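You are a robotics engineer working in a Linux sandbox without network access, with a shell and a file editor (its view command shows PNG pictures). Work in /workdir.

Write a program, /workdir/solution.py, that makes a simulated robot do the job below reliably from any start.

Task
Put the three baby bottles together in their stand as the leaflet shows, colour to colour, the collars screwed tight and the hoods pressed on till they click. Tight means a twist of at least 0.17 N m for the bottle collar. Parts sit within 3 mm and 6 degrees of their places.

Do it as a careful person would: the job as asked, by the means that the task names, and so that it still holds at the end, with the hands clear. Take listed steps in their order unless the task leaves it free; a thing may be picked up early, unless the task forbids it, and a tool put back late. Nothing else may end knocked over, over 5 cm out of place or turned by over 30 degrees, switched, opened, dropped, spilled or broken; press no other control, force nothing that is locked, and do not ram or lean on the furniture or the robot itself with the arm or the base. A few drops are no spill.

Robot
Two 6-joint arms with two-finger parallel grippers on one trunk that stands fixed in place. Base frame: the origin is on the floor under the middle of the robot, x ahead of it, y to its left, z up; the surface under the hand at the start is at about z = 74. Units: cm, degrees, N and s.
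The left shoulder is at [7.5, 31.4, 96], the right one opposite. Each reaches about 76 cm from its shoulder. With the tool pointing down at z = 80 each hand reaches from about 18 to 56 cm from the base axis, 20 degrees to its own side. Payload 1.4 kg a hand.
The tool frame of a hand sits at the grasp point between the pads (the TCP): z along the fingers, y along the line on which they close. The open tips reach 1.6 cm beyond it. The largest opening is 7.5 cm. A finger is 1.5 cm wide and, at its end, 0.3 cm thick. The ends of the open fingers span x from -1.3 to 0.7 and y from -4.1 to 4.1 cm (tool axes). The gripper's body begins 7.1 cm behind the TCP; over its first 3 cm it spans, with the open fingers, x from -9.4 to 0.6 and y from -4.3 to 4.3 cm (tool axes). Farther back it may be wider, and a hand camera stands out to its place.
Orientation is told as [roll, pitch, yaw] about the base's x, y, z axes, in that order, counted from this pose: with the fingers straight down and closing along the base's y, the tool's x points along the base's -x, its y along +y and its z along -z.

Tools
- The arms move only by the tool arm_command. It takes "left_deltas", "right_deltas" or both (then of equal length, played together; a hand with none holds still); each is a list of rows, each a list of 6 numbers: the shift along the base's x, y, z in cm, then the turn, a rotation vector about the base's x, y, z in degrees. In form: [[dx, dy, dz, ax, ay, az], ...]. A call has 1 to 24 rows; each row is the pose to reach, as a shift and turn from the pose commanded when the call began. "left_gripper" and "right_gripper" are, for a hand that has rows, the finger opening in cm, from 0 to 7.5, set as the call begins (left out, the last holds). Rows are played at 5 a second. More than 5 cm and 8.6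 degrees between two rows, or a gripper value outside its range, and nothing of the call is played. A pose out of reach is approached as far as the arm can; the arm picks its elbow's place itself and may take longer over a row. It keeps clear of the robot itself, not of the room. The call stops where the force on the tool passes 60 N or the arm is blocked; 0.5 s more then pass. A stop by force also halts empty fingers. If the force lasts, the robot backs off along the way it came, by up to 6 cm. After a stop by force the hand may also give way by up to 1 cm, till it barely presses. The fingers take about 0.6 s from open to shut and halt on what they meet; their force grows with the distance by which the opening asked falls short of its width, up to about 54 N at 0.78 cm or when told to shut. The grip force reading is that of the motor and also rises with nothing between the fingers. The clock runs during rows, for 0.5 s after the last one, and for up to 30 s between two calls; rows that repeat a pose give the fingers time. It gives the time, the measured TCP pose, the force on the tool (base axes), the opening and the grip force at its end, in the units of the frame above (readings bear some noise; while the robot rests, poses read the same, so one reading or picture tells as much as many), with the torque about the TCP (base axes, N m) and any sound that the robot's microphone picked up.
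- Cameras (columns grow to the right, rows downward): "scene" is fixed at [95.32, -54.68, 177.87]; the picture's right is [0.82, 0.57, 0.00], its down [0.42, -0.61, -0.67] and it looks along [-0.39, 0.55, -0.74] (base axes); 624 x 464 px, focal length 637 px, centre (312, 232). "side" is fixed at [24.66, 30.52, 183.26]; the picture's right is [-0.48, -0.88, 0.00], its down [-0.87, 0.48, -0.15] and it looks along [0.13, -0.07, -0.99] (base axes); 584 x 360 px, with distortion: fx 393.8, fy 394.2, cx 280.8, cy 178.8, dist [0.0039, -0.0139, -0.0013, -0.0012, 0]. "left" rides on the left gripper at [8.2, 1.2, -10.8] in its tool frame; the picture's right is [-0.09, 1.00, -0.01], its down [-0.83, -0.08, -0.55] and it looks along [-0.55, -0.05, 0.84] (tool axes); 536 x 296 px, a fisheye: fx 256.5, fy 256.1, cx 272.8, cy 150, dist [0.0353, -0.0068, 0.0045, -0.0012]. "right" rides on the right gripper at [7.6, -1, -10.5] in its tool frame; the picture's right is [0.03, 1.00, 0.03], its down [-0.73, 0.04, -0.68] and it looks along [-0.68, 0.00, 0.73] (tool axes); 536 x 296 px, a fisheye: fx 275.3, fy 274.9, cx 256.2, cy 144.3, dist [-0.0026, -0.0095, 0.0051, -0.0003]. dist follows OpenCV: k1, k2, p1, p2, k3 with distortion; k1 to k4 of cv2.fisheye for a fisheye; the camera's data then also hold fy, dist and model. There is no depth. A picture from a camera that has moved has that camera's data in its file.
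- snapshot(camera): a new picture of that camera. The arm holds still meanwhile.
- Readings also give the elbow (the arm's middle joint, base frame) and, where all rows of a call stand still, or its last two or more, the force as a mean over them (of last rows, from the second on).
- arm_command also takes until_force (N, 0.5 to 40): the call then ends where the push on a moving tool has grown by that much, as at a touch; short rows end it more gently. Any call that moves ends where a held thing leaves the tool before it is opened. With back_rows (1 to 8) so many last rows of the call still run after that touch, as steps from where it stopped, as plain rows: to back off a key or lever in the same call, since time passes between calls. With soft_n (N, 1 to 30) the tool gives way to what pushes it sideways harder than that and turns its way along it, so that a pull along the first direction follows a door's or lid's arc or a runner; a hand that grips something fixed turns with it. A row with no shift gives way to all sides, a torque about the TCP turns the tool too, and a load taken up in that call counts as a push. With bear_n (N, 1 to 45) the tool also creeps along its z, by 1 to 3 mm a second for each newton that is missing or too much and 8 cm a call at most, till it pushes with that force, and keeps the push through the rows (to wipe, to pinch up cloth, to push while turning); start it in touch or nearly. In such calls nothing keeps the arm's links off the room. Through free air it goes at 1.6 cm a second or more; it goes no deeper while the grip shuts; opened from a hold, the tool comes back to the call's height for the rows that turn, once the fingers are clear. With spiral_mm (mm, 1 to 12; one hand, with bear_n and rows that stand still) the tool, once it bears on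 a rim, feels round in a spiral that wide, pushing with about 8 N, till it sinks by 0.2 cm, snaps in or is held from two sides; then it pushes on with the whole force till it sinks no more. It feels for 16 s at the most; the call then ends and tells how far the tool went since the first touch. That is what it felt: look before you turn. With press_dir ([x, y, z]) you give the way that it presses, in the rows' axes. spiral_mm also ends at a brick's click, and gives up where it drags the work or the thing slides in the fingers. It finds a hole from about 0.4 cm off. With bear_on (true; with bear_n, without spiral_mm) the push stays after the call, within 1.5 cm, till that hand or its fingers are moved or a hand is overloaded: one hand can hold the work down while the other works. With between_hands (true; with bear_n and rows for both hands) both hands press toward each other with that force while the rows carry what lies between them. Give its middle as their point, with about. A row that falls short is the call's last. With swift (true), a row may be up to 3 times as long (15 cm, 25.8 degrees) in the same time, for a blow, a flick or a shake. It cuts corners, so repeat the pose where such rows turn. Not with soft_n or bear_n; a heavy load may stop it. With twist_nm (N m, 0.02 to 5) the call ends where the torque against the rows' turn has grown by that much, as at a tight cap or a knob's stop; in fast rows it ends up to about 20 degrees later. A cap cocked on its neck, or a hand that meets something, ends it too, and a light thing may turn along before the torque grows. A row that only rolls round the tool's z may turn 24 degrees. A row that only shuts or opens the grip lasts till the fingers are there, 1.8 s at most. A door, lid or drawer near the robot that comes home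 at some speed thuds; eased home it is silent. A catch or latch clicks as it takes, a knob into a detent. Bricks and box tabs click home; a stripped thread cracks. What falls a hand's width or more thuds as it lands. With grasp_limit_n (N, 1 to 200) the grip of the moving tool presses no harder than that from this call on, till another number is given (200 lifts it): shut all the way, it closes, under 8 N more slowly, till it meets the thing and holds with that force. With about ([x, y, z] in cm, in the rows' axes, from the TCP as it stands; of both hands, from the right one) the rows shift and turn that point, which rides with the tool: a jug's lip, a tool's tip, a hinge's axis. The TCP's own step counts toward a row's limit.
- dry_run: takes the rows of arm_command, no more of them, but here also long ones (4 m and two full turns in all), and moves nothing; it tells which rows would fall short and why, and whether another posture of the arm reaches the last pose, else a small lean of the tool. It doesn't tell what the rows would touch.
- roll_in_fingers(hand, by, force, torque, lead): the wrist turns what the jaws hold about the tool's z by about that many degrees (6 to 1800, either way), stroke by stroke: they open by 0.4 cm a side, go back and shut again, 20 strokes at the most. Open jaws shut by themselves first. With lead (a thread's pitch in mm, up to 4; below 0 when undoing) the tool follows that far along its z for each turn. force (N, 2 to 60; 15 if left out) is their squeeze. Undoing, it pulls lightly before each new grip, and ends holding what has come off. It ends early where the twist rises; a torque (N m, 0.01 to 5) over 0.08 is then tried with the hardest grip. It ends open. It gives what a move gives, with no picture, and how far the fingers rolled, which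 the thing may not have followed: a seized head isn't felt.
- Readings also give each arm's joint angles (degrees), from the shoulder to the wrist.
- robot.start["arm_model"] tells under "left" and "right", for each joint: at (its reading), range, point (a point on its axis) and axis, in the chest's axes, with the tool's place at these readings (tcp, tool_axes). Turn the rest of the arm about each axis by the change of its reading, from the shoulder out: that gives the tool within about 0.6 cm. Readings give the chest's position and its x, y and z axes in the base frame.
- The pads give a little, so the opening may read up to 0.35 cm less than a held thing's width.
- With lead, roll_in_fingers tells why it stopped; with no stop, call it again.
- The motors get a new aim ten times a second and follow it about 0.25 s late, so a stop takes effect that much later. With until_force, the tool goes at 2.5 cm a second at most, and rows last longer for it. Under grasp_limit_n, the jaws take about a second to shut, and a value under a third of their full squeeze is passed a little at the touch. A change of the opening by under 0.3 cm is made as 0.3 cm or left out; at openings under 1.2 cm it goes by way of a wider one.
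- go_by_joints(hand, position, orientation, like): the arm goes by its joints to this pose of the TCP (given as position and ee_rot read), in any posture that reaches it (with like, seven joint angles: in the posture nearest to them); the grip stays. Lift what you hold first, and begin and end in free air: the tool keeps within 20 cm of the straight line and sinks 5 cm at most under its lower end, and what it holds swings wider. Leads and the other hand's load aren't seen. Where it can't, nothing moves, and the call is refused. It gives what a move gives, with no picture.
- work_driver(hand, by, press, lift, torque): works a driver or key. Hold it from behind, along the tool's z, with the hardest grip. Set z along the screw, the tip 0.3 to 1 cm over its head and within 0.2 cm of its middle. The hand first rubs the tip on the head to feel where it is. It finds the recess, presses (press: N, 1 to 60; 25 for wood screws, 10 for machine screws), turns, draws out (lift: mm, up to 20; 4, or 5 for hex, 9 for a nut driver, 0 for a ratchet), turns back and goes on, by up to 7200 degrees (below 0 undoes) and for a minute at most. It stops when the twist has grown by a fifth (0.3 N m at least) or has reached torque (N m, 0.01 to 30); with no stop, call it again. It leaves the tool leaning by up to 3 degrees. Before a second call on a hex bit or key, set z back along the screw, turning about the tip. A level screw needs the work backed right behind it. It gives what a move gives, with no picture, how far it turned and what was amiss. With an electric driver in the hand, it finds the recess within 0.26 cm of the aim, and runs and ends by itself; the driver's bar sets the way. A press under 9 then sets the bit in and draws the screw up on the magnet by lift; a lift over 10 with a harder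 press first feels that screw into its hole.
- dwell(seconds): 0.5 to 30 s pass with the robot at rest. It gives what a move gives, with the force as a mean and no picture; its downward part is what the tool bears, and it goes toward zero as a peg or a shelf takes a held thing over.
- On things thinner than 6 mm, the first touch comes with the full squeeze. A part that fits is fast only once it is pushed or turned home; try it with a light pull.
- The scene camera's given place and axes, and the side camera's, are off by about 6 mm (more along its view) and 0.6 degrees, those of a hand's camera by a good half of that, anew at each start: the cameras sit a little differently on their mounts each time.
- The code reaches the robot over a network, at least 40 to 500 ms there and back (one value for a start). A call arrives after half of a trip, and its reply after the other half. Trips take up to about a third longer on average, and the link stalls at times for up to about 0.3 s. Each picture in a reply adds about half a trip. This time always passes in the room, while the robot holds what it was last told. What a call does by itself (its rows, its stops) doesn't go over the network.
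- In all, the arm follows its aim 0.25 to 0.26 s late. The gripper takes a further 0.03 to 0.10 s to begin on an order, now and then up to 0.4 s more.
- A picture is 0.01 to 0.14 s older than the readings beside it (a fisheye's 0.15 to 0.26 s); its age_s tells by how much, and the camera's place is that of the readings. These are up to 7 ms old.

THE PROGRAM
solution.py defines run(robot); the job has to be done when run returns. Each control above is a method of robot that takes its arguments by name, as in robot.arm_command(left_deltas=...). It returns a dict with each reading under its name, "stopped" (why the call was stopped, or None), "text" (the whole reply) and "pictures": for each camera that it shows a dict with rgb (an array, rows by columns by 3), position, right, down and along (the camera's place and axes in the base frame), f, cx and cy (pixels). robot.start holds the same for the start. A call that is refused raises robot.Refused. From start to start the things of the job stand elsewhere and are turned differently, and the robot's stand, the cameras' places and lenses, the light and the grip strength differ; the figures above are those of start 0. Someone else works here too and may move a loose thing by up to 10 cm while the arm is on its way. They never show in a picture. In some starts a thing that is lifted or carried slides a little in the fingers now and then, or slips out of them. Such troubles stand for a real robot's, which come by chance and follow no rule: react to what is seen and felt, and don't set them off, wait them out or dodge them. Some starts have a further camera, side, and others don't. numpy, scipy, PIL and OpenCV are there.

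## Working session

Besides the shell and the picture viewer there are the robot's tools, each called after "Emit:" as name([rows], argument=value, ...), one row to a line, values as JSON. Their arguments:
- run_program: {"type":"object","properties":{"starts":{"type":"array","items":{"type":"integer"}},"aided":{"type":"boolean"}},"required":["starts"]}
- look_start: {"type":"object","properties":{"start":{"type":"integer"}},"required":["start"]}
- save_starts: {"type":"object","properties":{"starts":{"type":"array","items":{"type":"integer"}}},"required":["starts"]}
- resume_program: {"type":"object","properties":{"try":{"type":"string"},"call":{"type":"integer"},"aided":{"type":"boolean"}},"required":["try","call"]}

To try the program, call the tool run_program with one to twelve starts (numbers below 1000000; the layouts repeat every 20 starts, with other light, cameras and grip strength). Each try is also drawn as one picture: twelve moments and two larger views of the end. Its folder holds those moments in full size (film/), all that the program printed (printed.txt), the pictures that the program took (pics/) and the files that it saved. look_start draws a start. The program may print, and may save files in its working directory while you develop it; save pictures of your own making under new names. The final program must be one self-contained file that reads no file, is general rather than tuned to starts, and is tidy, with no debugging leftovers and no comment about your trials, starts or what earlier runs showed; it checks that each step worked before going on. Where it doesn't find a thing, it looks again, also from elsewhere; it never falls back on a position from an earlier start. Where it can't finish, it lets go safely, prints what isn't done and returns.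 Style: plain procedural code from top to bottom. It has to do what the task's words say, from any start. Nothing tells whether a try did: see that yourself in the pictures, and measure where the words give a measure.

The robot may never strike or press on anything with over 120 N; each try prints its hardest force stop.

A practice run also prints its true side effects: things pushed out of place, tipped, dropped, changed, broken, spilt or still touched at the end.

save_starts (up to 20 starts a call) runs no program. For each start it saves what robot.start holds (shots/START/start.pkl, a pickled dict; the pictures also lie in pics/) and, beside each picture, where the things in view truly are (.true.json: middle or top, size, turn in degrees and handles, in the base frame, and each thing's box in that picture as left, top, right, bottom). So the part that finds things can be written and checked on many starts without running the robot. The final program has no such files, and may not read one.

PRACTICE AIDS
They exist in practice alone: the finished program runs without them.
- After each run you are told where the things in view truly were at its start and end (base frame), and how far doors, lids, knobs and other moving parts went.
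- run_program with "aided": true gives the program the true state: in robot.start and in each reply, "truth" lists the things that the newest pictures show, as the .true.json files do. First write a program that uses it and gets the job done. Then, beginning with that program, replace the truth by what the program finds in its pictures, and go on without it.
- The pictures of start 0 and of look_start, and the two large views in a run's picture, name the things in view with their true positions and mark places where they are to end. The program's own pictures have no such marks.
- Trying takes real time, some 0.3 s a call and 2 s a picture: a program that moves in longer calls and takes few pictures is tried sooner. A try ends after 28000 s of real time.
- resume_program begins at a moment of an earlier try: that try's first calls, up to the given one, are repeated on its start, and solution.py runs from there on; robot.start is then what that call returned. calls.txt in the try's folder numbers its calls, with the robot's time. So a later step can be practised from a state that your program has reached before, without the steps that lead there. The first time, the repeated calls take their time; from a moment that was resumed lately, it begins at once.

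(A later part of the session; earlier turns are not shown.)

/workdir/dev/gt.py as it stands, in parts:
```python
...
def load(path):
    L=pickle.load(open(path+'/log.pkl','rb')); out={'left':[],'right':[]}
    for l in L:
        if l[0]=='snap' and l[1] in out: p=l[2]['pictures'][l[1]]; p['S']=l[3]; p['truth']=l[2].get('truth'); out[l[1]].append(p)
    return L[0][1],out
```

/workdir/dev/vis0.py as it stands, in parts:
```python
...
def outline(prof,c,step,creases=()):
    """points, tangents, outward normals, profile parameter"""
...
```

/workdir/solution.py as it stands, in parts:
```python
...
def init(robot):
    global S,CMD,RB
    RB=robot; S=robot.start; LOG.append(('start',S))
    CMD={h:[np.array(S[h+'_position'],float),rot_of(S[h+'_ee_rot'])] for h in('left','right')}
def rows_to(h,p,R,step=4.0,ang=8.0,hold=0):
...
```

```bash
cd /workdir; mkdir -p src; cat > src/a_head.py <<'E'
"""Put three baby bottles together in their stand.

Frames: the robot is commanded in its base frame.  Everything else is worked out
in the table frame, which has the base frame's axes and z = 0 on the table top.
Lengths are in cm; angles are in radians unless a name or a comment says degrees.
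"""
import itertools

import cv2
import numpy as np
from scipy.spatial.transform import Rotation

HANDS = ("left", "right")
COLOURS = ("green", "yellow", "pink")
UP = np.array([0.0, 0.0, 1.0])

# ---------------------------------------------------------------- the arms

TABLE_HEIGHT = 74.0
SHOULDER = {"left": np.array([6.0, 30.0, 96.0]), "right": np.array([6.0, -30.0, 96.0])}
TOOL_DOWN = np.diag([-1.0, 1.0, -1.0])
WRIST_TO_TCP = np.array([4.4, 0.0, 16.635])
# Joints: swivel, shoulder, elbow, wrist pitch, wrist side, roll.
LOWER = np.radians([-140, -88, 25, -88, -88, -118])
UPPER = np.radians([140, 118, 175, 88, 88, 118])
DEAD_BAND = np.radians([0.2, 0.65, 0.6, 0.55, 0.5, 0.4])
STIFFNESS = np.array([80.0, 80.0, 80.0, 10.0, 10.0, 10.0])  # N m per radian
PLAY_WIDTH = np.radians(0.17)

# What makes the true hand differ from the read one; the pictures estimate all of it.
BASE, OFFSET, SAG, PLAY, DRIFT, MOUNT = (slice(k, k + 6) for k in range(0, 36, 6))
CALIBRATION = np.r_[0, 0, -0.25, np.radians([0, -0.85, 0]),
                    np.radians([0, 0, 0.5, 0, 0, 0]),
                    np.radians([0, 0.05, -0.05, 0.55, 0.9, 0]),
                    np.radians([0.15, 0.05, 0.03, 0.03, 0.1, 0.05]),
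                    np.zeros(12)]
CALIBRATION_SD = np.r_[1.0, 0.3, 0.3, np.radians([0.2, 0.35, 0.05]),
                       np.radians([0.5, 0.45, 0.6, 2.5, 1.9, 2.5]),
                       np.radians([0, 0.03, 0.12, 0.2, 0.3, 0]),
                       np.radians([0.03, 0.03, 0.02, 0.02, 0.03, 0.02]),
                       np.radians([0.04, 0.05, 0.05, 0.07, 0.07, 0.07]),
                       0.25, 0.25, 0.4, np.radians([0.25, 0.25, 0.25])]

# ---------------------------------------------------------------- the parts

# Half outlines (radius, height) of the round parts, from the bottom up.
PROFILE = {
    "bottle": np.array([[0, 0], [2.26, 0], [2.54, 0.46], [2.55, 8.2], [2.49, 9.0], [2.24, 9.7],
                        [1.86, 10.4], [1.82, 12.2], [0, 12.2]]),
    "vent": np.array([[0, 0], [1.76, 0], [1.76, 0.15], [0.84, 0.15], [0.84, 1.23], [0.68, 1.35],
                      [0, 1.35]]),
    "teat": np.array([[0, 0], [1.77, 0], [1.77, 0.19], [1.3, 0.2], [1.34, 1.25], [1.18, 1.76],
                      [0.58, 2.58], [0.57, 3.02], [0.53, 3.52], [0.32, 3.79], [0, 3.8]]),
    "collar": np.array([[0, 0], [2.26, 0], [2.28, 1.1], [2.18, 1.48], [2.0, 2.08], [0, 2.08]]),
    "hood": np.array([[0, 0], [2.31, 0], [2.31, 2.42], [2.24, 3.19], [2.16, 3.77], [1.9, 4.22],
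                      [1.68, 4.54], [1.21, 4.71], [0, 4.8]]),
}
# Further circles that show on a part: radius, height, and whether they lie on its top.
MARKINGS = {"collar": [(1.33, 2.07, True)], "bottle": [], "vent": [], "teat": [], "hood": []}
STAND_SIZE = np.array([13.52, 4.51, 3.33])  # half length, half width, height
HOLE_PITCH, HOLE_RADIUS = 8.5, 2.59
RACK_HEIGHT = 10.05

# The link to the robot, its newest reading, each arm's state, the things on the table,
# and the covariance of everything that is estimated.
LINK = {}
ARM = {}
THINGS = []
BELIEF = {}


class Trouble(Exception):
    """A step could not be done."""


E
cat > src/b_kin.py <<'E'
# ================================================================ geometry

def turn(vector):
    """Rotation matrix of a rotation vector."""
    return cv2.Rodrigues(np.asarray(vector, float))[0]


def turn_vector(matrix):
    return Rotation.from_matrix(matrix).as_rotvec()


def about(axis, angle):
    """Rotation matrix about the x, y or z axis (0, 1, 2)."""
    return turn(np.eye(3)[axis] * angle)


def unit(vector):
    return vector / (np.linalg.norm(vector, axis=-1, keepdims=True) + 1e-12)


def tool_axes(yaw, pitch):
    """Tool axes with level jaws, the fingers leaning forward by pitch from straight down."""
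    return about(2, yaw) @ about(1, -pitch) @ TOOL_DOWN


def bearing(hand, point):
    return np.arctan2(point[1] - SHOULDER[hand][1], point[0] - SHOULDER[hand][0])


# ================================================================ kinematics

def chain(hand, q):
    """Joint places and axes, the TCP and the tool axes in the base frame."""
    swivel = about(2, q[0])
    upper = swivel @ about(1, q[1])
    fore = upper @ about(1, q[2] - np.pi / 2)
    wrist = fore @ about(1, q[3] - np.pi / 2)
    palm = wrist @ about(0, q[4])
    tool = palm @ about(2, q[5]) @ TOOL_DOWN
    links = [SHOULDER[hand], swivel @ [2, 0, 0], upper @ [0, 0, 26.4], fore @ [24.5, 0, 6],
             wrist @ [0, 0, -7.395], np.zeros(3)]
    places = np.cumsum(links, axis=0)
    axes = np.array([UP, swivel[:, 1], swivel[:, 1], swivel[:, 1], wrist[:, 0], palm[:, 2]])
    return places, axes, places[5] + tool @ WRIST_TO_TCP, tool


def forward(hand, q):
    return chain(hand, q)[2:]


def inverse(hand, point, axes):
    """Joint angles for a pose in the base frame, or None beyond the arm's length."""
    wrist = point - axes @ WRIST_TO_TCP - SHOULDER[hand]
    swivel = np.arctan2(wrist[1], wrist[0])
    m = about(2, -swivel) @ axes @ TOOL_DOWN
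    pitch = np.arctan2(m[0, 2], m[2, 2])
    x = np.hypot(wrist[0], wrist[1]) - 2 + 7.395 * np.sin(pitch)
    z = wrist[2] + 7.395 * np.cos(pitch)
    fore = np.hypot(24.5, 6)
    cosine = (x * x + z * z - 26.4 ** 2 - fore ** 2) / (2 * 26.4 * fore)
    if abs(cosine) > 1:
        return None
    bend = np.arccos(cosine)
    shoulder = np.arctan2(x, z) - np.arctan2(fore * np.sin(bend), 26.4 + fore * cosine)
    elbow = bend + np.arctan2(6, 24.5)
    return np.array([swivel, shoulder, elbow, pitch - shoulder - elbow + np.pi,
                     np.arcsin(np.clip(-m[1, 2], -1, 1)), np.arctan2(m[1, 0], m[1, 1])])


def jacobian(hand, q):
    """Motion of the TCP (metres, radians) per radian of each joint."""
    places, axes, tcp, _ = chain(hand, q)
    return np.vstack([np.cross(axes, tcp - places).T / 100, axes.T])


def weight_torques(hand, q):
    """Roughly what the arm's own weight puts on each joint, in N m."""
    places, axes, _, tool = chain(hand, q)
    centres = np.array([places[0], places[1:3].mean(0), places[2:4].mean(0),
                        0.3 * places[3] + 0.7 * places[4], places[4] + tool @ [0, 0, 2],
                        places[4] + tool @ [1, 0, 8]])
    weights = -0.098 * np.array([0, 1.2, 0.9, 0.45, 0.4, 0.6])[:, None] * UP
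    return np.array([axes[j] @ np.cross(centres[j:] - places[j], weights[j:]).sum(0)
                     for j in range(6)])


def joint_errors(cal, torques, play):
    return cal[OFFSET] + cal[SAG] * torques + cal[PLAY] * play + cal[DRIFT]


def true_hand(hand, cal, q, torques, play):
    """The TCP and tool axes in the table frame, for joints that read q."""
    point, axes = forward(hand, q + joint_errors(cal, torques, play))
    lean = turn(cal[BASE][3:])
    return (SHOULDER[hand] + cal[BASE][:3] - TABLE_HEIGHT * UP + lean @ (point - SHOULDER[hand]),
            lean @ axes)


def hand_pose(hand):
    arm = ARM[hand]
    return true_hand(hand, arm["cal"], arm["q"], weight_torques(hand, arm["q"]), arm["play"])


def joints_for(hand, point, axes, margin=0.03):
    """What the joints must read for a pose in the table frame; None if it is out of reach."""
    cal = ARM[hand]["cal"]
    back = turn(-cal[BASE][3:])
    origin = SHOULDER[hand] + cal[BASE][:3] - TABLE_HEIGHT * UP
    q = inverse(hand, SHOULDER[hand] + back @ (point - origin), back @ axes)
    if q is None:
        return None
    q = q - joint_errors(cal, weight_torques(hand, q), 0.0)
    return q if np.all(q > LOWER + margin) and np.all(q < UPPER - margin) else None


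E
cat > src/c_move.py <<'E'
# ================================================================ moving

def take_reading(reply):
    """Note the newest reading, and follow each joint's play and drift."""
    LINK["now"] = reply
    for hand, arm in ARM.items():
        axes = Rotation.from_euler("xyz", reply[hand + "_ee_rot"], degrees=True).as_matrix()
        q = inverse(hand, np.array(reply[hand + "_position"], float), axes @ TOOL_DOWN)
        if q is None:
            continue
        step = q - arm["q"]
        step[np.abs(step) < np.radians(0.02)] = 0
        arm["q"] = q
        arm["play"] = np.clip(arm["play"] - step / PLAY_WIDTH, -1, 1)
        keep = np.exp(-np.sqrt(np.abs(step) / np.radians(8)))
        rows = arm["index"][DRIFT]
        cov = BELIEF["cov"]
        arm["cal"][DRIFT] *= keep
        cov[rows] *= keep[:, None]
        cov[:, rows] *= keep
        cov[rows, rows] += (1 - keep ** 2) * CALIBRATION_SD[DRIFT] ** 2


def jaw_width(hand):
    return LINK["now"][hand + "_gripper_width"]


def wrench(hand):
    return np.r_[LINK["now"][hand + "_force"], LINK["now"][hand + "_moment"]]


def guess_aim(hand):
    """After a call that ended early: the motors' aim, from the torque that they give."""
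    arm = ARM[hand]
    arm["aim"] = arm["q"] - jacobian(hand, arm["q"]).T @ wrench(hand) / STIFFNESS


def play_aims(hand, aims, opening=None, **options):
    """Send the motors' aim through these joint angles, one row each. False if cut short."""
    arm = ARM[hand]
    for first in range(0, len(aims), 24):
        part = aims[first:first + 24]
        point, axes = forward(hand, arm["aim"])
        rows = []
        for aim in part:
            row_point, row_axes = forward(hand, aim)
            rows.append(np.r_[row_point - point, np.degrees(turn_vector(row_axes @ axes.T))].tolist())
        order = {hand + "_deltas": rows, **options}
        if opening is not None:
            order[hand + "_gripper"] = float(np.clip(opening, 0, 7.5))
        reply = LINK["robot"].arm_command(**order)
        take_reading(reply)
        arm["aim"] = np.array(part[-1])
        if reply["stopped"] or any("out of reach" in key for key in reply):
            guess_aim(hand)
            return False
    return True


def in_rows(hand, waypoints, speed):
    """Rows from the present aim through these joint angles, at most speed cm apart."""
    rows, last = [], ARM[hand]["aim"]
    for goal in waypoints:
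        count = 1
        while True:
            steps = np.linspace(last, goal, count + 1)
            poses = [forward(hand, q) for q in steps]
            worst = max(max(np.linalg.norm(b[0] - a[0]) / speed,
                            np.linalg.norm(turn_vector(b[1] @ a[1].T)) / np.radians(7.5))
                        for a, b in zip(poses, poses[1:]))
            if worst <= 1:
                break
            count = max(count + 1, int(count * worst))
        rows += list(steps[1:])
        last = goal
    return rows


def line_joints(hand, start, goal, spacing):
    """Joint angles along the straight line between two poses; None if it leaves the reach."""
    twist = turn_vector(goal[1] @ start[1].T)
    length = max(np.linalg.norm(goal[0] - start[0]) / spacing, np.linalg.norm(twist) / np.radians(6.5))
    count = max(1, int(np.ceil(length)))
    path = [joints_for(hand, start[0] + k * (goal[0] - start[0]), turn(k * twist) @ start[1],
                       0.03 if k == 1 else 0.01) for k in np.linspace(0, 1, count + 1)[1:]]
    return None if any(q is None for q in path) else path


def with_lead(hand, path, share=0.75):
    """Aims that lead each moving joint by its friction and its play, so that it keeps to the path."""
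    arm = ARM[hand]
    slack = arm["cal"][PLAY]
    last, side, aims = arm["q"] + slack * arm["play"], np.zeros(6), []
    for q in path:
        moves = np.abs(q - last) > np.radians(0.05)
        side = np.where(moves, np.sign(q - last), side)
        last = np.where(moves, q, last)
        aims.append(np.where(side == 0, arm["q"], q + side * (slack + share * DEAD_BAND)))
    return aims


def follow(hand, path, speed=4.5, opening=None):
    return play_aims(hand, in_rows(hand, with_lead(hand, path), speed), opening)


def pose_error(hand, point, axes, lever):
    """How far the TCP, or a point that rides at lever from it, is off its place."""
    now_point, now_axes = hand_pose(hand)
    return max(np.linalg.norm(now_point - point),
               np.linalg.norm(now_point + now_axes @ lever - point - axes @ lever))


def settle(hand, point, axes, within, lever=(0, 0, 3)):
    """Nudge the joints through their friction till the hand is at the pose."""
    arm = ARM[hand]
    for _ in range(6):
        goal = joints_for(hand, point, axes, 0.0)
        if goal is None or pose_error(hand, point, axes, lever) <= within:
            return
        slack = arm["cal"][PLAY]
        miss = goal - arm["q"] - slack * arm["play"]
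        side = np.sign(miss)
        travel = miss + slack * (side + arm["play"]) * np.minimum(1, np.abs(miss) / np.radians(0.12))
        lead = np.maximum((arm["aim"] - arm["q"]) * side, 0.7 * DEAD_BAND)
        lead = np.minimum(lead, DEAD_BAND + np.radians(0.9))
        aim = np.where(np.abs(miss) > np.radians(0.04), arm["q"] + travel + side * lead, arm["aim"])
        if not play_aims(hand, in_rows(hand, [np.clip(aim, LOWER, UPPER)], 2.0)):
            return


def go(hand, point, axes, speed=3.5, within=None, opening=None, lever=(0, 0, 3)):
    """Move the hand in a straight line; with within, end that close to the pose."""
    path = line_joints(hand, hand_pose(hand), (point, axes), speed)
    if path is None:
        raise Trouble("the %s hand cannot reach a pose" % hand)
    done = follow(hand, path, opening=opening)
    if done and within is not None:
        settle(hand, point, axes, within, lever)
    return done


def set_jaws(hand, opening, force=200, rows=3):
    play_aims(hand, [ARM[hand]["aim"]] * rows, opening, grasp_limit_n=force)


E
cat > src/d_see.py <<'E'
# ================================================================ pictures

def project(shot, points):
    """Pixels of points given in a hand camera's frame."""
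    radius = np.hypot(points[..., 0], points[..., 1]) + 1e-9
    angle = np.arctan2(radius, points[..., 2])
    scale = angle * np.polyval(np.r_[shot["dist"][::-1], 1], angle ** 2) / radius
    return points[..., :2] * scale[..., None] * [shot["f"], shot["fy"]] + [shot["cx"], shot["cy"]]


def rays(shot, pixels):
    """Unit rays of pixels, in a hand camera's frame."""
    plane = (np.asarray(pixels, float) - [shot["cx"], shot["cy"]]) / [shot["f"], shot["fy"]]
    bent = np.linalg.norm(plane, axis=-1, keepdims=True) + 1e-9
    angle = bent
    for _ in range(5):
        angle = bent / np.polyval(np.r_[shot["dist"][::-1], 1], angle ** 2)
    return np.concatenate([plane / bent * np.sin(angle), np.cos(angle)], axis=-1)


def sample(image, pixels):
    flat = pixels.astype(np.float32).reshape(len(pixels), -1, 2)
    values = cv2.remap(image, flat[..., 0], flat[..., 1], cv2.INTER_LINEAR,
                       borderMode=cv2.BORDER_REPLICATE)
    return values.reshape(pixels.shape[:-1] + image.shape[2:])


def picture_pose(picture):
    u, _, v = np.linalg.svd(np.c_[picture["right"], picture["down"], picture["along"]])
    return np.array(picture["position"], float), u @ v


def take_shot(hand):
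    """A picture of a hand's camera, with the arm's state when it was taken."""
    arm = ARM[hand]
    shot = dict(LINK["robot"].snapshot(camera=hand)["pictures"][hand])
    place, axes = picture_pose(shot)
    tool = axes @ arm["mount"][1].T
    q = inverse(hand, place - tool @ arm["mount"][0], tool)
    q = arm["q"] if q is None else q
    shot.update(hand=hand, q=q, torques=weight_torques(hand, q), play=arm["play"].copy(),
                opening=jaw_width(hand))
    return develop(shot)


def develop(shot):
    """Add the colour and edge images that the fits work on."""
    lab = cv2.cvtColor(shot["rgb"].astype(np.float32) / 255, cv2.COLOR_RGB2Lab)
    smooth = cv2.GaussianBlur(lab * np.float32([0.8, 1, 1]), (0, 0), 0.7)
    gx = cv2.Scharr(smooth, cv2.CV_32F, 1, 0) / 32
    gy = cv2.Scharr(smooth, cv2.CV_32F, 0, 1) / 32
    xx, yy, xy = (gx * gx).sum(2), (gy * gy).sum(2), (gx * gy).sum(2)
    grain = cv2.GaussianBlur(np.dstack([xx - yy, 2 * xy]) / (xx + yy + 4)[..., None], (0, 0), 0.8)
    shot.update(lab=lab, smooth=smooth, grain=grain, free=free_view(shot))
    return shot


def camera_pose(shot, holder=None, cal=None):
    """The camera's place and axes: in the table frame, or in its own hand's if that is the holder."""
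    arm = ARM[shot["hand"]]
    cal = arm["cal"] if cal is None else cal
    place = arm["mount"][0] + cal[MOUNT][:3]
    axes = turn(cal[MOUNT][3:]) @ arm["mount"][1]
    if holder:
        return place, axes
    point, tool = true_hand(shot["hand"], cal, shot["q"], shot["torques"], shot["play"])
    return point + tool @ place, tool @ axes


def camera_jacobian(shot, holder):
    """Shift and turn of the camera per unit of each calibration value."""
    key = ("jacobian", holder)
    if key not in shot:
        cal = ARM[shot["hand"]]["cal"]
        place, axes = camera_pose(shot, holder)
        columns = []
        for change in np.eye(len(cal)) * 1e-4:
            new_place, new_axes = camera_pose(shot, holder, cal + change)
            spin = new_axes @ axes.T
            columns.append(np.r_[new_place - place, spin[2, 1], spin[0, 2], spin[1, 0]] / 1e-4)
        shot[key] = np.array(columns).T
    return shot[key]


def free_view(shot):
    """Where the picture is not taken up by the hand itself."""
    place, axes = camera_pose(shot, shot["hand"])
    taken = np.zeros(shot["rgb"].shape[:2], np.uint8)
    for corners in hand_hulls(shot["opening"]):
        share = np.linspace(0, 1, 9)[:, None, None, None]
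        points = (corners[:, None] * share + corners[None] * (1 - share)).reshape(-1, 3)
        pixels = np.round(project(shot, (points - place) @ axes)).astype(np.int32)
        cv2.fillConvexPoly(taken, cv2.convexHull(pixels), 1)
    taken = cv2.dilate(taken, np.ones((5, 5), np.uint8))
    taken[:4] = taken[-4:] = taken[:, :4] = taken[:, -4:] = 1
    return taken == 0


def hand_hulls(opening):
    """Corners of the two fingers and of the gripper's body, in the tool frame."""
    fingers = [(FINGER + [0, opening / 2, 0]) * [1, side, 1] for side in (-1, 1)]
    return fingers + [np.array(list(itertools.product(*BODY)))]


FINGER = np.array([[0.5, 0, 1.7], [-1.0, 0, 1.7], [0.5, 0.4, 1.7], [-1.0, 0.4, 1.7],
                   [0.8, 0, -7.1], [-6, 0, -7.1], [0.8, 3, -7.1], [-6, 3, -7.1]])
BODY = ((-9.4, 0.8), (-7, 7), (-11, -6.0))


# ================================================================ outlines of the parts

def circle(radius, height, step):
    """Points of a level circle, their tangents and their outward directions."""
    count = max(12, int(2 * np.pi * radius / step))
    angles = (np.arange(count) + 0.5) * 2 * np.pi / count
    out = np.c_[np.cos(angles), np.sin(angles), np.zeros(count)]
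    return out * radius + height * UP, np.cross(UP, out), out


def hidden_by(profile, points, eye, grow):
    """Which points a round part hides from the eye; all in that part's frame."""
    low, high = profile[:, 1].min(), profile[:, 1].max()
    reach = np.hypot(profile[:, 0].max(), (high - low) / 2)
    towards = eye - points
    distance = np.linalg.norm(towards, axis=1, keepdims=True)
    towards = towards / distance
    nearest = ((UP * (low + high) / 2 - points) * towards).sum(1, keepdims=True)
    along = np.clip(nearest + np.linspace(-reach, reach, int(reach * 12)), 0.05, distance)
    probes = points[:, None] + along[..., None] * towards[:, None]
    wall = np.interp(probes[..., 2], profile[1:-1, 1], profile[1:-1, 0])
    return ((probes[..., 2] > low - grow) & (probes[..., 2] < high + grow)
            & (np.hypot(probes[..., 0], probes[..., 1]) < wall + grow)).any(1)


def round_outline(kind, eye, step):
    """Points, tangents and outward normals of the edges that the eye sees on a round part."""
    profile = PROFILE[kind]
    edges = np.diff(profile, axis=0)
    normals = unit(np.c_[edges[:, 1], -edges[:, 0]])
    away, side = np.hypot(eye[0], eye[1]) + 1e-9, np.arctan2(eye[1], eye[0])
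    pieces = []
    for k, ((radius, height), edge, normal) in enumerate(zip(profile, edges, normals)):
        cosine = (radius * normal[0] - normal[1] * (eye[2] - height)) / (normal[0] * away + 1e-9)
        if abs(cosine) < 1:
            for angle in (side + np.arccos(cosine), side - np.arccos(cosine)):
                out = np.array([np.cos(angle), np.sin(angle), 0])
                start, run = radius * out + height * UP, edge[0] * out + edge[1] * UP
                count = int(np.linalg.norm(np.cross(run, unit(eye - start))) / step + 0.5)
                share = (np.arange(count)[:, None] + 0.5) / max(count, 1)
                pieces.append((start + share * run, np.tile(unit(run), (count, 1)),
                               np.tile(normal[0] * out + normal[1] * UP, (count, 1))))
        if k and edges[k - 1, 0] * edge[1] > edges[k - 1, 1] * edge[0]:
            points, tangents, out = circle(radius, height, step)
            below, above = (n[0] * out + n[1] * UP for n in (normals[k - 1], normal))
            a, b = (((eye - points) * n).sum(1, keepdims=True) for n in (below, above))
            rim = (a * b < 0)[:, 0]
            pieces.append((points[rim], tangents[rim], unit(below * abs(b) + above * abs(a))[rim]))
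    for radius, height, on_top in MARKINGS[kind]:
        points, tangents, out = circle(radius, height, step)
        shown = (unit(eye - points) * (UP if on_top else out)).sum(1) > 0.2
        pieces.append((points[shown], tangents[shown], out[shown]))
    points, tangents, out = (np.concatenate(column) for column in zip(*pieces))
    shown = ~hidden_by(profile, points, eye, -0.05)
    return points[shown], tangents[shown], out[shown]


def stand_outline(eye, step):
    """The rims of the stand's holes and its outline."""
    pieces = []
    for k in (-1, 0, 1):
        points, tangents, out = circle(HOLE_RADIUS, STAND_SIZE[2], step)
        pieces.append((points + [k * HOLE_PITCH, 0, 0], tangents, out))
    for axis, sign in itertools.product((0, 1), (-1, 1)):
        out, along = sign * np.eye(3)[axis], np.eye(3)[1 - axis]
        places = np.arange(0.4 - STAND_SIZE[1 - axis], STAND_SIZE[1 - axis] - 0.3, 1.5 * step)[:, None]
        height = 0 if eye @ out > STAND_SIZE[axis] else STAND_SIZE[2]
        pieces.append((out * STAND_SIZE[axis] + places * along + height * UP,
                       np.tile(along, (len(places), 1)), np.tile(out, (len(places), 1))))
    return [np.concatenate(column) for column in zip(*pieces)]


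def seen_from(shot, thing):
    """A thing's origin and axes in the camera's frame."""
    place, axes = camera_pose(shot, thing["holder"])
    return axes.T @ (thing["at"] - place), axes.T @ thing["axes"]


def in_sight(shot, things):
    """The things that could show in this picture, each with its pose in the camera's frame."""
    return [(thing, *seen_from(shot, thing)) for thing in things
            if thing["shown"] and thing["holder"] in (None, shot["hand"])]


def visible_edges(shot, thing, origin, axes, others):
    """A thing's unhidden edges in the camera's frame, and the share of its outline that they are."""
    eye = -axes.T @ origin
    step = 2.5 * np.linalg.norm(origin + 2 * axes[:, 2]) / shot["f"]
    points, tangents, out = (stand_outline(eye, step) if thing["kind"] == "stand"
                             else round_outline(thing["kind"], eye, step))
    shown = points[:, 2] >= thing["sunk"]
    total = max(shown.sum(), 1)
    points, tangents, out = points @ axes.T + origin, tangents @ axes.T, out @ axes.T
    pixels = np.clip(np.round(project(shot, points)), 0, np.array(shot["free"].shape[::-1]) - 1).astype(int)
    shown &= shot["free"][pixels[:, 1], pixels[:, 0]] & (unit(points)[:, 2] > 0.52)
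    for other, other_origin, other_axes in others:
        if other is thing or other["kind"] == "stand" or not shown.any():
            continue
        profile = PROFILE[other["kind"]]
        middle = other_origin + other_axes[:, 2] * profile[:, 1].max() / 2
        near = shown & (np.linalg.norm(np.cross(unit(points), middle), axis=1) < profile[:, 1].max() / 2 + 3)
        if near.any():
            shown[near] = ~hidden_by(profile, (points[near] - other_origin) @ other_axes,
                                     -other_axes.T @ other_origin, 0.1)
    return points[shown], tangents[shown], out[shown], shown.sum() / total


# ================================================================ fitting outlines to pictures

def edge_pixels(shot, points, tangents, out):
    """Pixels of edge points, the edges' outward normals, and the pixels moved per cm."""
    pixels = project(shot, points)
    slopes = (project(shot, points[:, None] + np.eye(3) * 1e-3) - pixels[:, None]) / 1e-3
    normals = unit(np.einsum("nij,ni->nj", slopes, tangents)[:, ::-1] * [1, -1])
    across = np.einsum("nij,nj->ni", slopes, normals)
    sign = np.where((across * out).sum(1) < 0, -1, 1)[:, None]
    return pixels, normals * sign, across * sign


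def best_shift(shot, pixels, normals, spread):
    """The shift of an outline, within its expected spread, that lays it best on the picture's edges."""
    reach = int(min(3 * np.sqrt(np.linalg.eigvalsh(spread)[1]) + 1, 36))
    stride = 1 + reach // 14
    grid = np.arange(-(reach // stride), reach // stride + 1) * stride
    shifts = np.stack(np.meshgrid(grid, grid), -1).reshape(-1, 2)
    some = slice(None, None, 1 + len(pixels) // 90)
    nx, ny = normals[some].T
    grain = sample(shot["grain"], pixels[some, None] + shifts)
    score = np.einsum("nsk,kn->s", grain, np.array([nx * nx - ny * ny, 2 * nx * ny])) / len(nx)
    unlikely = np.einsum("si,ij,sj->s", shifts, np.linalg.inv(spread + np.eye(2)), shifts)
    return shifts[np.argmax(score - 0.012 * unlikely)]


def find_edges(shot, pixels, normals, reach):
    """Along each normal: the offset of the likeliest edge and its weight."""
    offsets = np.arange(-reach - 1, reach + 1.01, 0.5)
    values = sample(shot["smooth"], pixels[:, None] + offsets[:, None] * normals[:, None])
    slope = np.linalg.norm(values[:, 2:] - values[:, :-2], axis=2)
    before, middle, after, offsets = slope[:, :-2], slope[:, 1:-1], slope[:, 2:], offsets[2:-2]
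    merit = np.where((middle >= before) & (middle > after), middle * np.exp(-0.5 * (offsets / reach) ** 2), 0)
    best = (np.arange(len(pixels)), merit.argmax(1))
    bend = np.minimum((before - 2 * middle + after)[best], -1e-6)
    strength = middle[best] * (merit[best] > 0)
    return (offsets[best[1]] + np.clip(0.25 * (before - after)[best] / bend, -0.5, 0.5),
            strength ** 2 / (strength ** 2 + 6))


def fit_edges(shot, edges, origin, cov):
    """Fit edges to the picture, given the covariance of their shift and turn about origin.

    Gives that shift and turn, the information on it, and the share of the edges that matched.
    """
    points, tangents, out = edges
    prior = np.linalg.inv(cov + np.eye(6) * 1e-9)
    arms = points - origin
    centre = points.mean(0)
    slopes = (project(shot, centre + np.eye(3) * 1e-3) - project(shot, centre)).T / 1e-3
    lever = slopes @ np.c_[np.eye(3), np.cross(np.eye(3), centre - origin).T]
    trust = min(1.0, 30 / len(points)) / 0.35 ** 2
    change = np.zeros(6)
    pixels, normals, _ = edge_pixels(shot, points, tangents, out)
    spread = lever @ cov @ lever.T
    if np.trace(spread) > 0.7:
        shift = best_shift(shot, pixels, normals, spread)
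        change = cov @ lever.T @ np.linalg.solve(spread + 0.1 * np.eye(2), shift)
    for reach in (3.0, 2.5, 2.0, 1.5) if np.trace(spread) > 0.7 else (2.0, 1.5):
        spin = turn(change[3:]).T
        pixels, normals, across = edge_pixels(shot, origin + change[:3] + arms @ spin, tangents @ spin, out @ spin)
        miss, weight = find_edges(shot, pixels, normals, reach)
        rows = np.c_[across, np.cross(arms @ spin, across)]
        step = np.zeros(6)
        for _ in range(3):
            robust = trust * weight / (1 + ((miss - rows @ step) / (0.35 * reach)) ** 2)
            information = rows.T @ (rows * robust[:, None])
            step = np.linalg.solve(information + prior, rows.T @ (robust * miss) - prior @ change)
        change = change + step
    nx, ny = normals.T
    grain = sample(shot["grain"], pixels)
    aligned = grain[:, 0] * (nx * nx - ny * ny) + grain[:, 1] * 2 * nx * ny
    match = np.mean((np.abs(miss - rows @ step) < 0.9) & (aligned > 0.15))
    return change, information, match


# ================================================================ the estimate

def new_rows(count):
    size = len(BELIEF["cov"])
    BELIEF["cov"] = np.pad(BELIEF["cov"], (0, count))
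    return np.arange(size, size + count)


def forget(rows, deviations):
    """Make these values independent of all else, and uncertain by so much."""
    cov = BELIEF["cov"]
    cov[rows] = 0
    cov[:, rows] = 0
    cov[rows, rows] = np.square(deviations)


def put_thing(thing, at, axes, deviations, holder=None):
    """Say where a thing is taken to be: on the table's frame, or riding in a hand's."""
    if "index" not in thing:
        thing["index"] = new_rows(6)
        THINGS.append(thing)
    thing.update(at=np.array(at, float), axes=axes, holder=holder, shown=True)
    forget(thing["index"], deviations)


def sensitivity(shot, thing):
    """The rows of the estimate that a thing's look depends on, and how it moves with them."""
    place, axes = camera_pose(shot, thing["holder"])
    camera = camera_jacobian(shot, thing["holder"])
    moved = np.vstack([camera[:3] + np.cross(camera[3:].T, thing["at"] - place).T, camera[3:]])
    rows, slopes = ARM[shot["hand"]]["index"], -moved
    if "index" in thing:
        rows, slopes = np.r_[rows, thing["index"]], np.c_[slopes, np.eye(6)]
    return rows, np.kron(np.eye(2), axes.T) @ slopes


def absorb(rows, slopes, change, information):
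    """Kalman update of arms and things with one fitted outline."""
    cov = BELIEF["cov"]
    link = cov[:, rows] @ slopes.T
    spread = slopes @ link[rows] + np.eye(6) * 1e-9
    step = link @ np.linalg.solve(spread, change)
    cov -= link @ np.linalg.solve(np.eye(6) + information @ spread, information) @ link.T
    cov[:] = (cov + cov.T) / 2
    for arm in ARM.values():
        arm["cal"] += step[arm["index"]]
    for thing in THINGS:
        part = step[thing["index"]]
        thing["at"] = thing["at"] + part[:3]
        thing["axes"] = turn(part[3:]) @ thing["axes"]


def observe(shot, thing):
    """Fit one thing and learn from it. True if it is there, False if not, None if it is out of view."""
    origin, axes = seen_from(shot, thing)
    if unit(origin + 2 * axes[:, 2])[2] < 0.3:
        return None
    *edges, share = visible_edges(shot, thing, origin, axes, in_sight(shot, THINGS))
    if len(edges[0]) < 14 or share < 0.25:
        return None
    rows, slopes = sensitivity(shot, thing)
    cov = slopes @ BELIEF["cov"][np.ix_(rows, rows)] @ slopes.T
    change, information, match = fit_edges(shot, edges, origin, cov)
    thing["match"] = match
    if match < (0.45 if thing["kind"] == "bottle" else 0.55):
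        return False if share > 0.5 else None
    absorb(rows, slopes, change, information * (0.3 if thing["kind"] == "bottle" else 1))
    return True


def look(hand, shot=None):
    """Take a picture and bring the estimate up to date with it."""
    shot = shot or take_shot(hand)
    order = sorted(in_sight(shot, THINGS), key=lambda seen: (
        seen[0]["kind"] == "bottle", np.trace(BELIEF["cov"][np.ix_(seen[0]["index"], seen[0]["index"])]) > 0.1,
        seen[0]["kind"] != "stand", np.linalg.norm(seen[1])))
    for thing in THINGS:
        thing["seen"] = None
    for thing, _, _ in order:
        thing["seen"] = observe(shot, thing)
    return shot


def begin(robot):
    """Set up the arms' state from the first reading."""
    start = robot.start
    LINK.update(robot=robot)
    ARM.clear()
    THINGS.clear()
    BELIEF["cov"] = np.zeros((0, 0))
    for hand in HANDS:
        point = np.array(start[hand + "_position"], float)
        tool = Rotation.from_euler("xyz", start[hand + "_ee_rot"], degrees=True).as_matrix() @ TOOL_DOWN
        place, axes = picture_pose(start["pictures"][hand])
        q = inverse(hand, point, tool)
        ARM[hand] = {"q": q, "aim": q, "play": np.zeros(6), "cal": CALIBRATION.copy(),
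                     "index": new_rows(len(CALIBRATION)),
                     "mount": (tool.T @ (place - point), tool.T @ axes)}
    doubt_arms()
    take_reading(start)


def doubt_arms():
    """Give the calibration its first uncertainty; the table's height is shared by both arms."""
    for arm in ARM.values():
        forget(arm["index"], CALIBRATION_SD)
    heights = [arm["index"][2] for arm in ARM.values()]
    BELIEF["cov"][np.ix_(heights, heights)] += 0.8 ** 2


E
cat > dev/hooks.py <<'E'
# ---------------- dev hooks
import pickle, time, os
np.set_printoptions(precision=2,suppress=True,linewidth=200)
KIND={'bottle collar':'collar','bottle hood':'hood','latex teat':'teat','vent tube':'vent','vented baby bottle':'bottle','bottle stand':'stand'}
DEV=dict(n=0,tape=[],k=0)
def log(*a):
    with open('log.txt','a') as f: print('[%d %.0f]'%(DEV['n'],LINK['now']['t'] if 'now' in LINK else 0),*a,file=f)
def extra(S):
    return [l for l in S['text'].split('\n') if not any(l.startswith(k) for k in ('t:','left_','right_','chest','left joints','right joints'))]
class Tap:
    def __init__(s,r): s._r=r; s.start=r.start; s.Refused=r.Refused; DEV['truth']=r.start.get('truth'); DEV['tape'].append(('start',{},r.start))
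    def __getattr__(s,name):
        def f(**k):
            r=getattr(s._r,name)(**k); DEV['n']+=1
            if name!='dry_run': DEV['tape'].append((name,k,r))
            if r.get('truth'): DEV['truth']=r['truth']
            if name!='snapshot' and (r.get('stopped') or extra(r)): log('   !!',name,r.get('stopped'),extra(r))
            return r
        return f
def save(): pickle.dump(DEV['tape'],open('tape.pkl','wb'))
def truth_things():
    T=[t for t in DEV['truth'] if t['name'] in KIND]; z0=[t for t in T if t['name']=='bottle stand'][0]['foot_top_z'][0]; DEV['z0']=z0; cnt={}
    for i,t in enumerate(T):
        k=KIND[t['name']]; cnt[k]=cnt.get(k,-1)+1
        th=dict(kind=k,colour=COLOURS[cnt[k]],sunk=-99,ti=i)
        put_thing(th,np.r_[t['centre'][:2],RACK_HEIGHT if k=='vent' else 0],about(2,np.radians(t['yaw'])) if k=='stand' else np.eye(3),[.05,.05,.1 if k=='vent' else .01,.002,.002,.01 if k=='stand' else 0])
def tr(th):
    t=DEV['truth'][th['ti']]; return '%s %s true %s yaw %s tilt %s ft %s'%(th['colour'],th['kind'],np.array(t['centre'])-[0,0,DEV['z0']],t['yaw'],t['tilt'],np.array(t['foot_top_z'])-DEV['z0'])
def get(kind,colour=None): return [t for t in THINGS if t['kind']==kind and colour in (None,t['colour'])][0]
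def state(h):
    p,R=hand_pose(h); n=LINK['now']
    return '%s tcp %s zax %s F %s M %s w %.2f g %.1f lag %s'%(h,p,R[:,2],n[h+'_force'],n[h+'_moment'],n[h+'_gripper_width'],n[h+'_grip_force'],np.degrees(ARM[h]['aim']-ARM[h]['q']))
def overlay(shot,tag='',sc=2,write=True):
    im=cv2.resize(shot['rgb'][...,::-1],None,fx=sc,fy=sc,interpolation=cv2.INTER_CUBIC); S=in_sight(shot,THINGS)
    for th,o,a in S:
        if unit(o+2*a[:,2])[2]<.3: continue
        for u in project(shot,visible_edges(shot,th,o,a,S)[0]): cv2.circle(im,tuple(np.round((u+.5)*sc-.5).astype(int)),0 if sc<3 else 1,{True:(0,0,255),False:(255,0,255),None:(255,255,0)}[th.get('seen')],-1)
    cs,_=cv2.findContours(cv2.resize((~shot['free']).astype(np.uint8),None,fx=sc,fy=sc),cv2.RETR_LIST,cv2.CHAIN_APPROX_NONE); cv2.drawContours(im,cs,-1,(0,160,0),1)
    if write:
        os.makedirs('ov',exist_ok=True); cv2.imwrite('ov/%04d_%s_%s.jpg'%(DEV['n'],shot['hand'],tag),im,[cv2.IMWRITE_JPEG_QUALITY,92])
    return im
def see(h,tag=''):
    s=look(h); overlay(s,tag); log('see',h,tag,' '.join('%s%s:%s%.2f'%(t['colour'][0],t['kind'][:3],'' if t['seen'] else 'X',t['match']) for t in THINGS if t['seen'] is not None)); return s
def T(h,p,pitch,dyaw=0): return tool_axes(bearing(h,p)+np.radians(dyaw),np.radians(pitch))
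def gop(h,p,pitch,dyaw=0,**k): p=np.array(p,float); return go(h,p,T(h,p,pitch,dyaw),**k)
E
cat > dev/mk.sh <<'E'
#!/bin/bash
cd /workdir; cat src/[a-y]_*.py dev/hooks.py "$@" > solution.py; python3 -c "import ast;ast.parse(open('solution.py').read())"
E
chmod +x dev/mk.sh
cat > dev/e1.py <<'E'
def run(robot):
  try:
    begin(Tap(robot)); truth_things()
    gop('right',[28,-20,24],5); see('right')
    gop('right',[32,-8,20],5,-30); see('right')
    gop('left',[30,45,24],5); see('left')
    gop('left',[34,22,22],0,30); see('left')
    gop('left',[34,22,22],15,-30); see('left')
    rng=np.random.default_rng(0)
    for i in range(6):
        p=np.array([36,22,20])+rng.uniform(-4,4,3); n=DEV['n']; gop('left',p,10,within=.04); log('settle',DEV['n']-n,hand_pose('left')[0]-p); see('left')
    gop('left',[28,18,10],0,10)
    for w in (7.5,6,4.5,3,1.5,0):
        set_jaws('left',w,rows=5); see('left','w%.1f'%w)
    gop('left',[30,40,24],0,0,opening=7.5)
    gop('right',[34,-36,10],0,0)
    for w in (7.5,6,4.5,3,1.5,0):
        set_jaws('right',w,rows=5); see('right','w%.1f'%w)
    gop('right',[30,-30,24],0,0,opening=7.5)
    gop('left',[36,14,22],0,0)
    p=np.array([30,-12,22.]); go('right',p,tool_axes(np.radians(75),np.radians(40))); see('right','other')
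    go('left',np.array([36,14,22.]),tool_axes(np.radians(60),0)); see('right','other')
    go('left',np.array([36,14,22.]),tool_axes(np.radians(-20),0),opening=3); see('right','other')
    for h in HANDS: log(h,ARM[h]['cal'][:3],np.degrees(ARM[h]['cal'][3:12]),ARM[h]['cal'][MOUNT][:3])
  finally: save()
E
dev/mk.sh dev/e1.py
```

```text
(no output)
```

Emit:
run_program(starts=[0], aided=true)

```text
start 0: the program ran to its end; ended at 90 s after 88 calls; force stops 0; side effects: none; picture: runs/007_start0/film.png
truly, at the start (base frame, cm): bottle stand middle [43.0, 29.2, 75.7], turned -83.0 degrees; vented baby bottle middle [31.9, 44.2, 80.1], turned -93.0 degrees; vent tube middle [40.9, 52.7, 80.4], turned 99.0 degrees; latex teat middle [55.7, -3.7, 75.9], turned -58.0 degrees; vented baby bottle middle [29.1, 54.9, 80.1], turned -68.0 degrees; vent tube middle [41.1, 59.2, 80.4], turned 161.0 degrees; latex teat middle [33.0, -2.4, 75.9], turned -85.0 degrees; vented baby bottle middle [25.9, 64.5, 80.1], turned -68.0 degrees; vent tube middle [41.3, 65.7, 80.4], turned -18.0 degrees; latex teat middle [50.0, 6.3, 75.9], turned -71.0 degrees; bottle collar middle [41.1, 8.1, 75.0], turned -64.0 degrees; bottle hood middle [58.0, -12.2, 76.4], turned -104.0 degrees; bottle collar middle [44.9, -4.2, 75.0], turned -93.0 degrees; bottle hood middle [49.3, -16.9, 76.4], turned -123.0 degrees; bottle collar middle [39.3, -14.4, 75.0], turned -68.0 degrees; bottle hood middle [33.0, 5.9, 76.4], turned -90.0 degrees
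truly, at the end (base frame, cm): bottle stand middle [43.0, 29.2, 75.7], turned -83.0 degrees; vented baby bottle middle [31.9, 44.2, 80.1], turned -93.0 degrees; vent tube middle [40.9, 52.7, 80.4], turned 99.0 degrees; latex teat middle [55.7, -3.7, 75.9], turned -58.0 degrees; vented baby bottle middle [29.1, 54.9, 80.1], turned -68.0 degrees; vent tube middle [41.1, 59.2, 80.4], turned 161.0 degrees; latex teat middle [33.0, -2.4, 75.9], turned -85.0 degrees; vented baby bottle middle [25.9, 64.5, 80.1], turned -68.0 degrees; vent tube middle [41.3, 65.7, 80.4], turned -18.0 degrees; latex teat middle [50.0, 6.3, 75.9], turned -71.0 degrees; bottle collar middle [41.1, 8.1, 75.0], turned -64.0 degrees; bottle hood middle [58.0, -12.2, 76.4], turned -104.0 degrees; bottle collar middle [44.9, -4.2, 75.0], turned -93.0 degrees; bottle hood middle [49.3, -16.9, 76.4], turned -123.0 degrees; bottle collar middle [39.3, -14.4, 75.0], turned -68.0 degrees; bottle hood middle [33.0, 5.9, 76.4], turned -90.0 degrees
```

```bash
cd /workdir; cut -c1-220 runs/007_start0/log.txt; ls runs/007_start0/ov
```

```text
[2 2] see right  gsta:1.00 gbot:0.67 gven:0.67 gtea:1.00 ybot:0.72 yven:0.67 ytea:0.84 pbot:1.00 pven:X0.47 ptea:1.00 ghoo:1.00 ycol:1.00 yhoo:1.00 pcol:1.00 phoo:1.00
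[4 3] see right  gsta:1.00 gbot:1.00 gtea:0.98 ytea:0.78 ptea:1.00 gcol:0.98 ghoo:1.00 ycol:1.00 yhoo:1.00 pcol:0.99 phoo:1.00
[6 5] see left  gsta:1.00 gbot:0.92 gven:0.82 ybot:0.95 yven:0.81 pbot:1.00 ptea:0.94 gcol:1.00
[8 7] see left  gsta:0.99 gbot:0.76 gven:0.91 gtea:0.89 ybot:0.83 yven:0.87 ytea:0.89 pven:0.72 ptea:0.88 gcol:1.00 ghoo:1.00 ycol:1.00 yhoo:1.00 pcol:0.96 phoo:1.00
[10 10] see left  gsta:0.99 gtea:0.95 ytea:0.93 ptea:0.90 gcol:1.00 ghoo:1.00 ycol:1.00 yhoo:1.00 phoo:1.00
[17 17] settle 7 [ 0.08 -0.01  0.06]
[18 17] see left  gsta:1.00 ytea:0.94 ptea:0.95 gcol:0.99 ycol:1.00 yhoo:1.00 pcol:0.98 phoo:1.00
[25 24] settle 7 [0.05 0.02 0.13]
[26 24] see left  gsta:1.00 gbot:0.66 gven:0.86 ytea:0.93 ptea:0.87 gcol:1.00 ycol:1.00 yhoo:1.00 pcol:1.00 phoo:1.00
[33 30] settle 7 [-0.    0.03  0.  ]
[34 30] see left  gsta:1.00 gven:0.90 ytea:0.93 ptea:0.89 gcol:1.00 ghoo:1.00 ycol:1.00 yhoo:1.00 pcol:0.98 phoo:1.00
[41 36] settle 7 [-0.02 -0.   -0.01]
[42 36] see left  gsta:0.99 gtea:0.92 ytea:0.93 ptea:0.94 gcol:1.00 ghoo:1.00 ycol:0.98 yhoo:1.00 pcol:1.00 phoo:1.00
[44 38] settle 2 [ 0.01 -0.03 -0.  ]
[45 38] see left  gsta:0.99 ytea:0.89 ptea:0.91 gcol:1.00 ycol:0.97 yhoo:1.00 pcol:1.00 phoo:1.00
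[52 45] settle 7 [ 0.03 -0.03 -0.02]
[53 45] see left  gsta:1.00 gbot:0.71 gven:0.87 ytea:0.93 gcol:1.00 ycol:1.00 yhoo:1.00 pcol:1.00 phoo:1.00
[56 48] see left w7.5 gsta:1.00 gbot:1.00 ytea:1.00 gcol:0.99
[58 50] see left w6.0 gsta:1.00 gbot:1.00 ytea:0.96 gcol:1.00 pcol:1.00 phoo:1.00
[60 52] see left w4.5 gsta:1.00 gbot:1.00 ytea:0.96 gcol:1.00 pcol:1.00 phoo:1.00
[62 54] see left w3.0 gsta:1.00 gbot:1.00 ytea:0.96 gcol:1.00 pcol:1.00 phoo:1.00
[64 56] see left w1.5 gsta:1.00 gbot:1.00 ytea:0.96 pcol:1.00 phoo:1.00
[66 58] see left w0.0 gsta:1.00 gbot:1.00 ytea:0.94 pcol:1.00 phoo:1.00
[70 65] see right w7.5 gtea:0.95 ycol:1.00 yhoo:1.00 pcol:1.00
[72 67] see right w6.0 gtea:0.93 ghoo:0.93 ycol:1.00 yhoo:1.00 pcol:1.00
[74 69] see right w4.5 gtea:0.85 ghoo:0.94 ycol:1.00 yhoo:1.00 pcol:1.00
[76 71] see right w3.0 gtea:0.86 ghoo:0.94 ycol:1.00 yhoo:1.00 pcol:1.00
[78 73] see right w1.5 gtea:0.98 ghoo:0.94 ycol:1.00 yhoo:1.00 pcol:1.00
[80 75] see right w0.0 gtea:0.88 ghoo:0.95 ycol:1.00 yhoo:1.00 pcol:1.00
[84 82] see right other gsta:0.98 gbot:0.69 gven:X0.38 ybot:0.58 yven:0.71 pbot:X0.37 ptea:0.98 gcol:1.00 phoo:1.00
[86 86] see right other gsta:0.99 gbot:0.67 gven:X0.43 ybot:0.55 yven:0.71 ptea:0.98 gcol:0.98 phoo:1.00
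[88 90] see right other gsta:0.99 gbot:0.69 gven:X0.33 ybot:0.65 yven:0.79 ptea:0.98 gcol:0.98 phoo:1.00
[88 90] left [ 0.11 -0.39  0.01] [-0.16 -0.97 -0.01 -0.65 -0.19  1.14 -0.31  2.66 -1.17] [-0.16  0.18  0.47]
[88 90] right [ 0.88 -0.27 -0.27] [-0.09 -1.22 -0.   -0.21  0.22  1.38  0.8   2.15  0.3 ] [ 0.03 -0.1  -1.01]
0002_right_.jpg
0004_right_.jpg
0006_left_.jpg
0008_left_.jpg
0010_left_.jpg
0018_left_.jpg
0026_left_.jpg
0034_left_.jpg
0042_left_.jpg
0045_left_.jpg
0053_left_.jpg
0056_left_w7.5.jpg
0058_left_w6.0.jpg
0060_left_w4.5.jpg
0062_left_w3.0.jpg
0064_left_w1.5.jpg
0066_left_w0.0.jpg
0070_right_w7.5.jpg
0072_right_w6.0.jpg
0074_right_w4.5.jpg
0076_right_w3.0.jpg
0078_right_w1.5.jpg
0080_right_w0.0.jpg
0084_right_other.jpg
0086_right_other.jpg
0088_right_other.jpg
```

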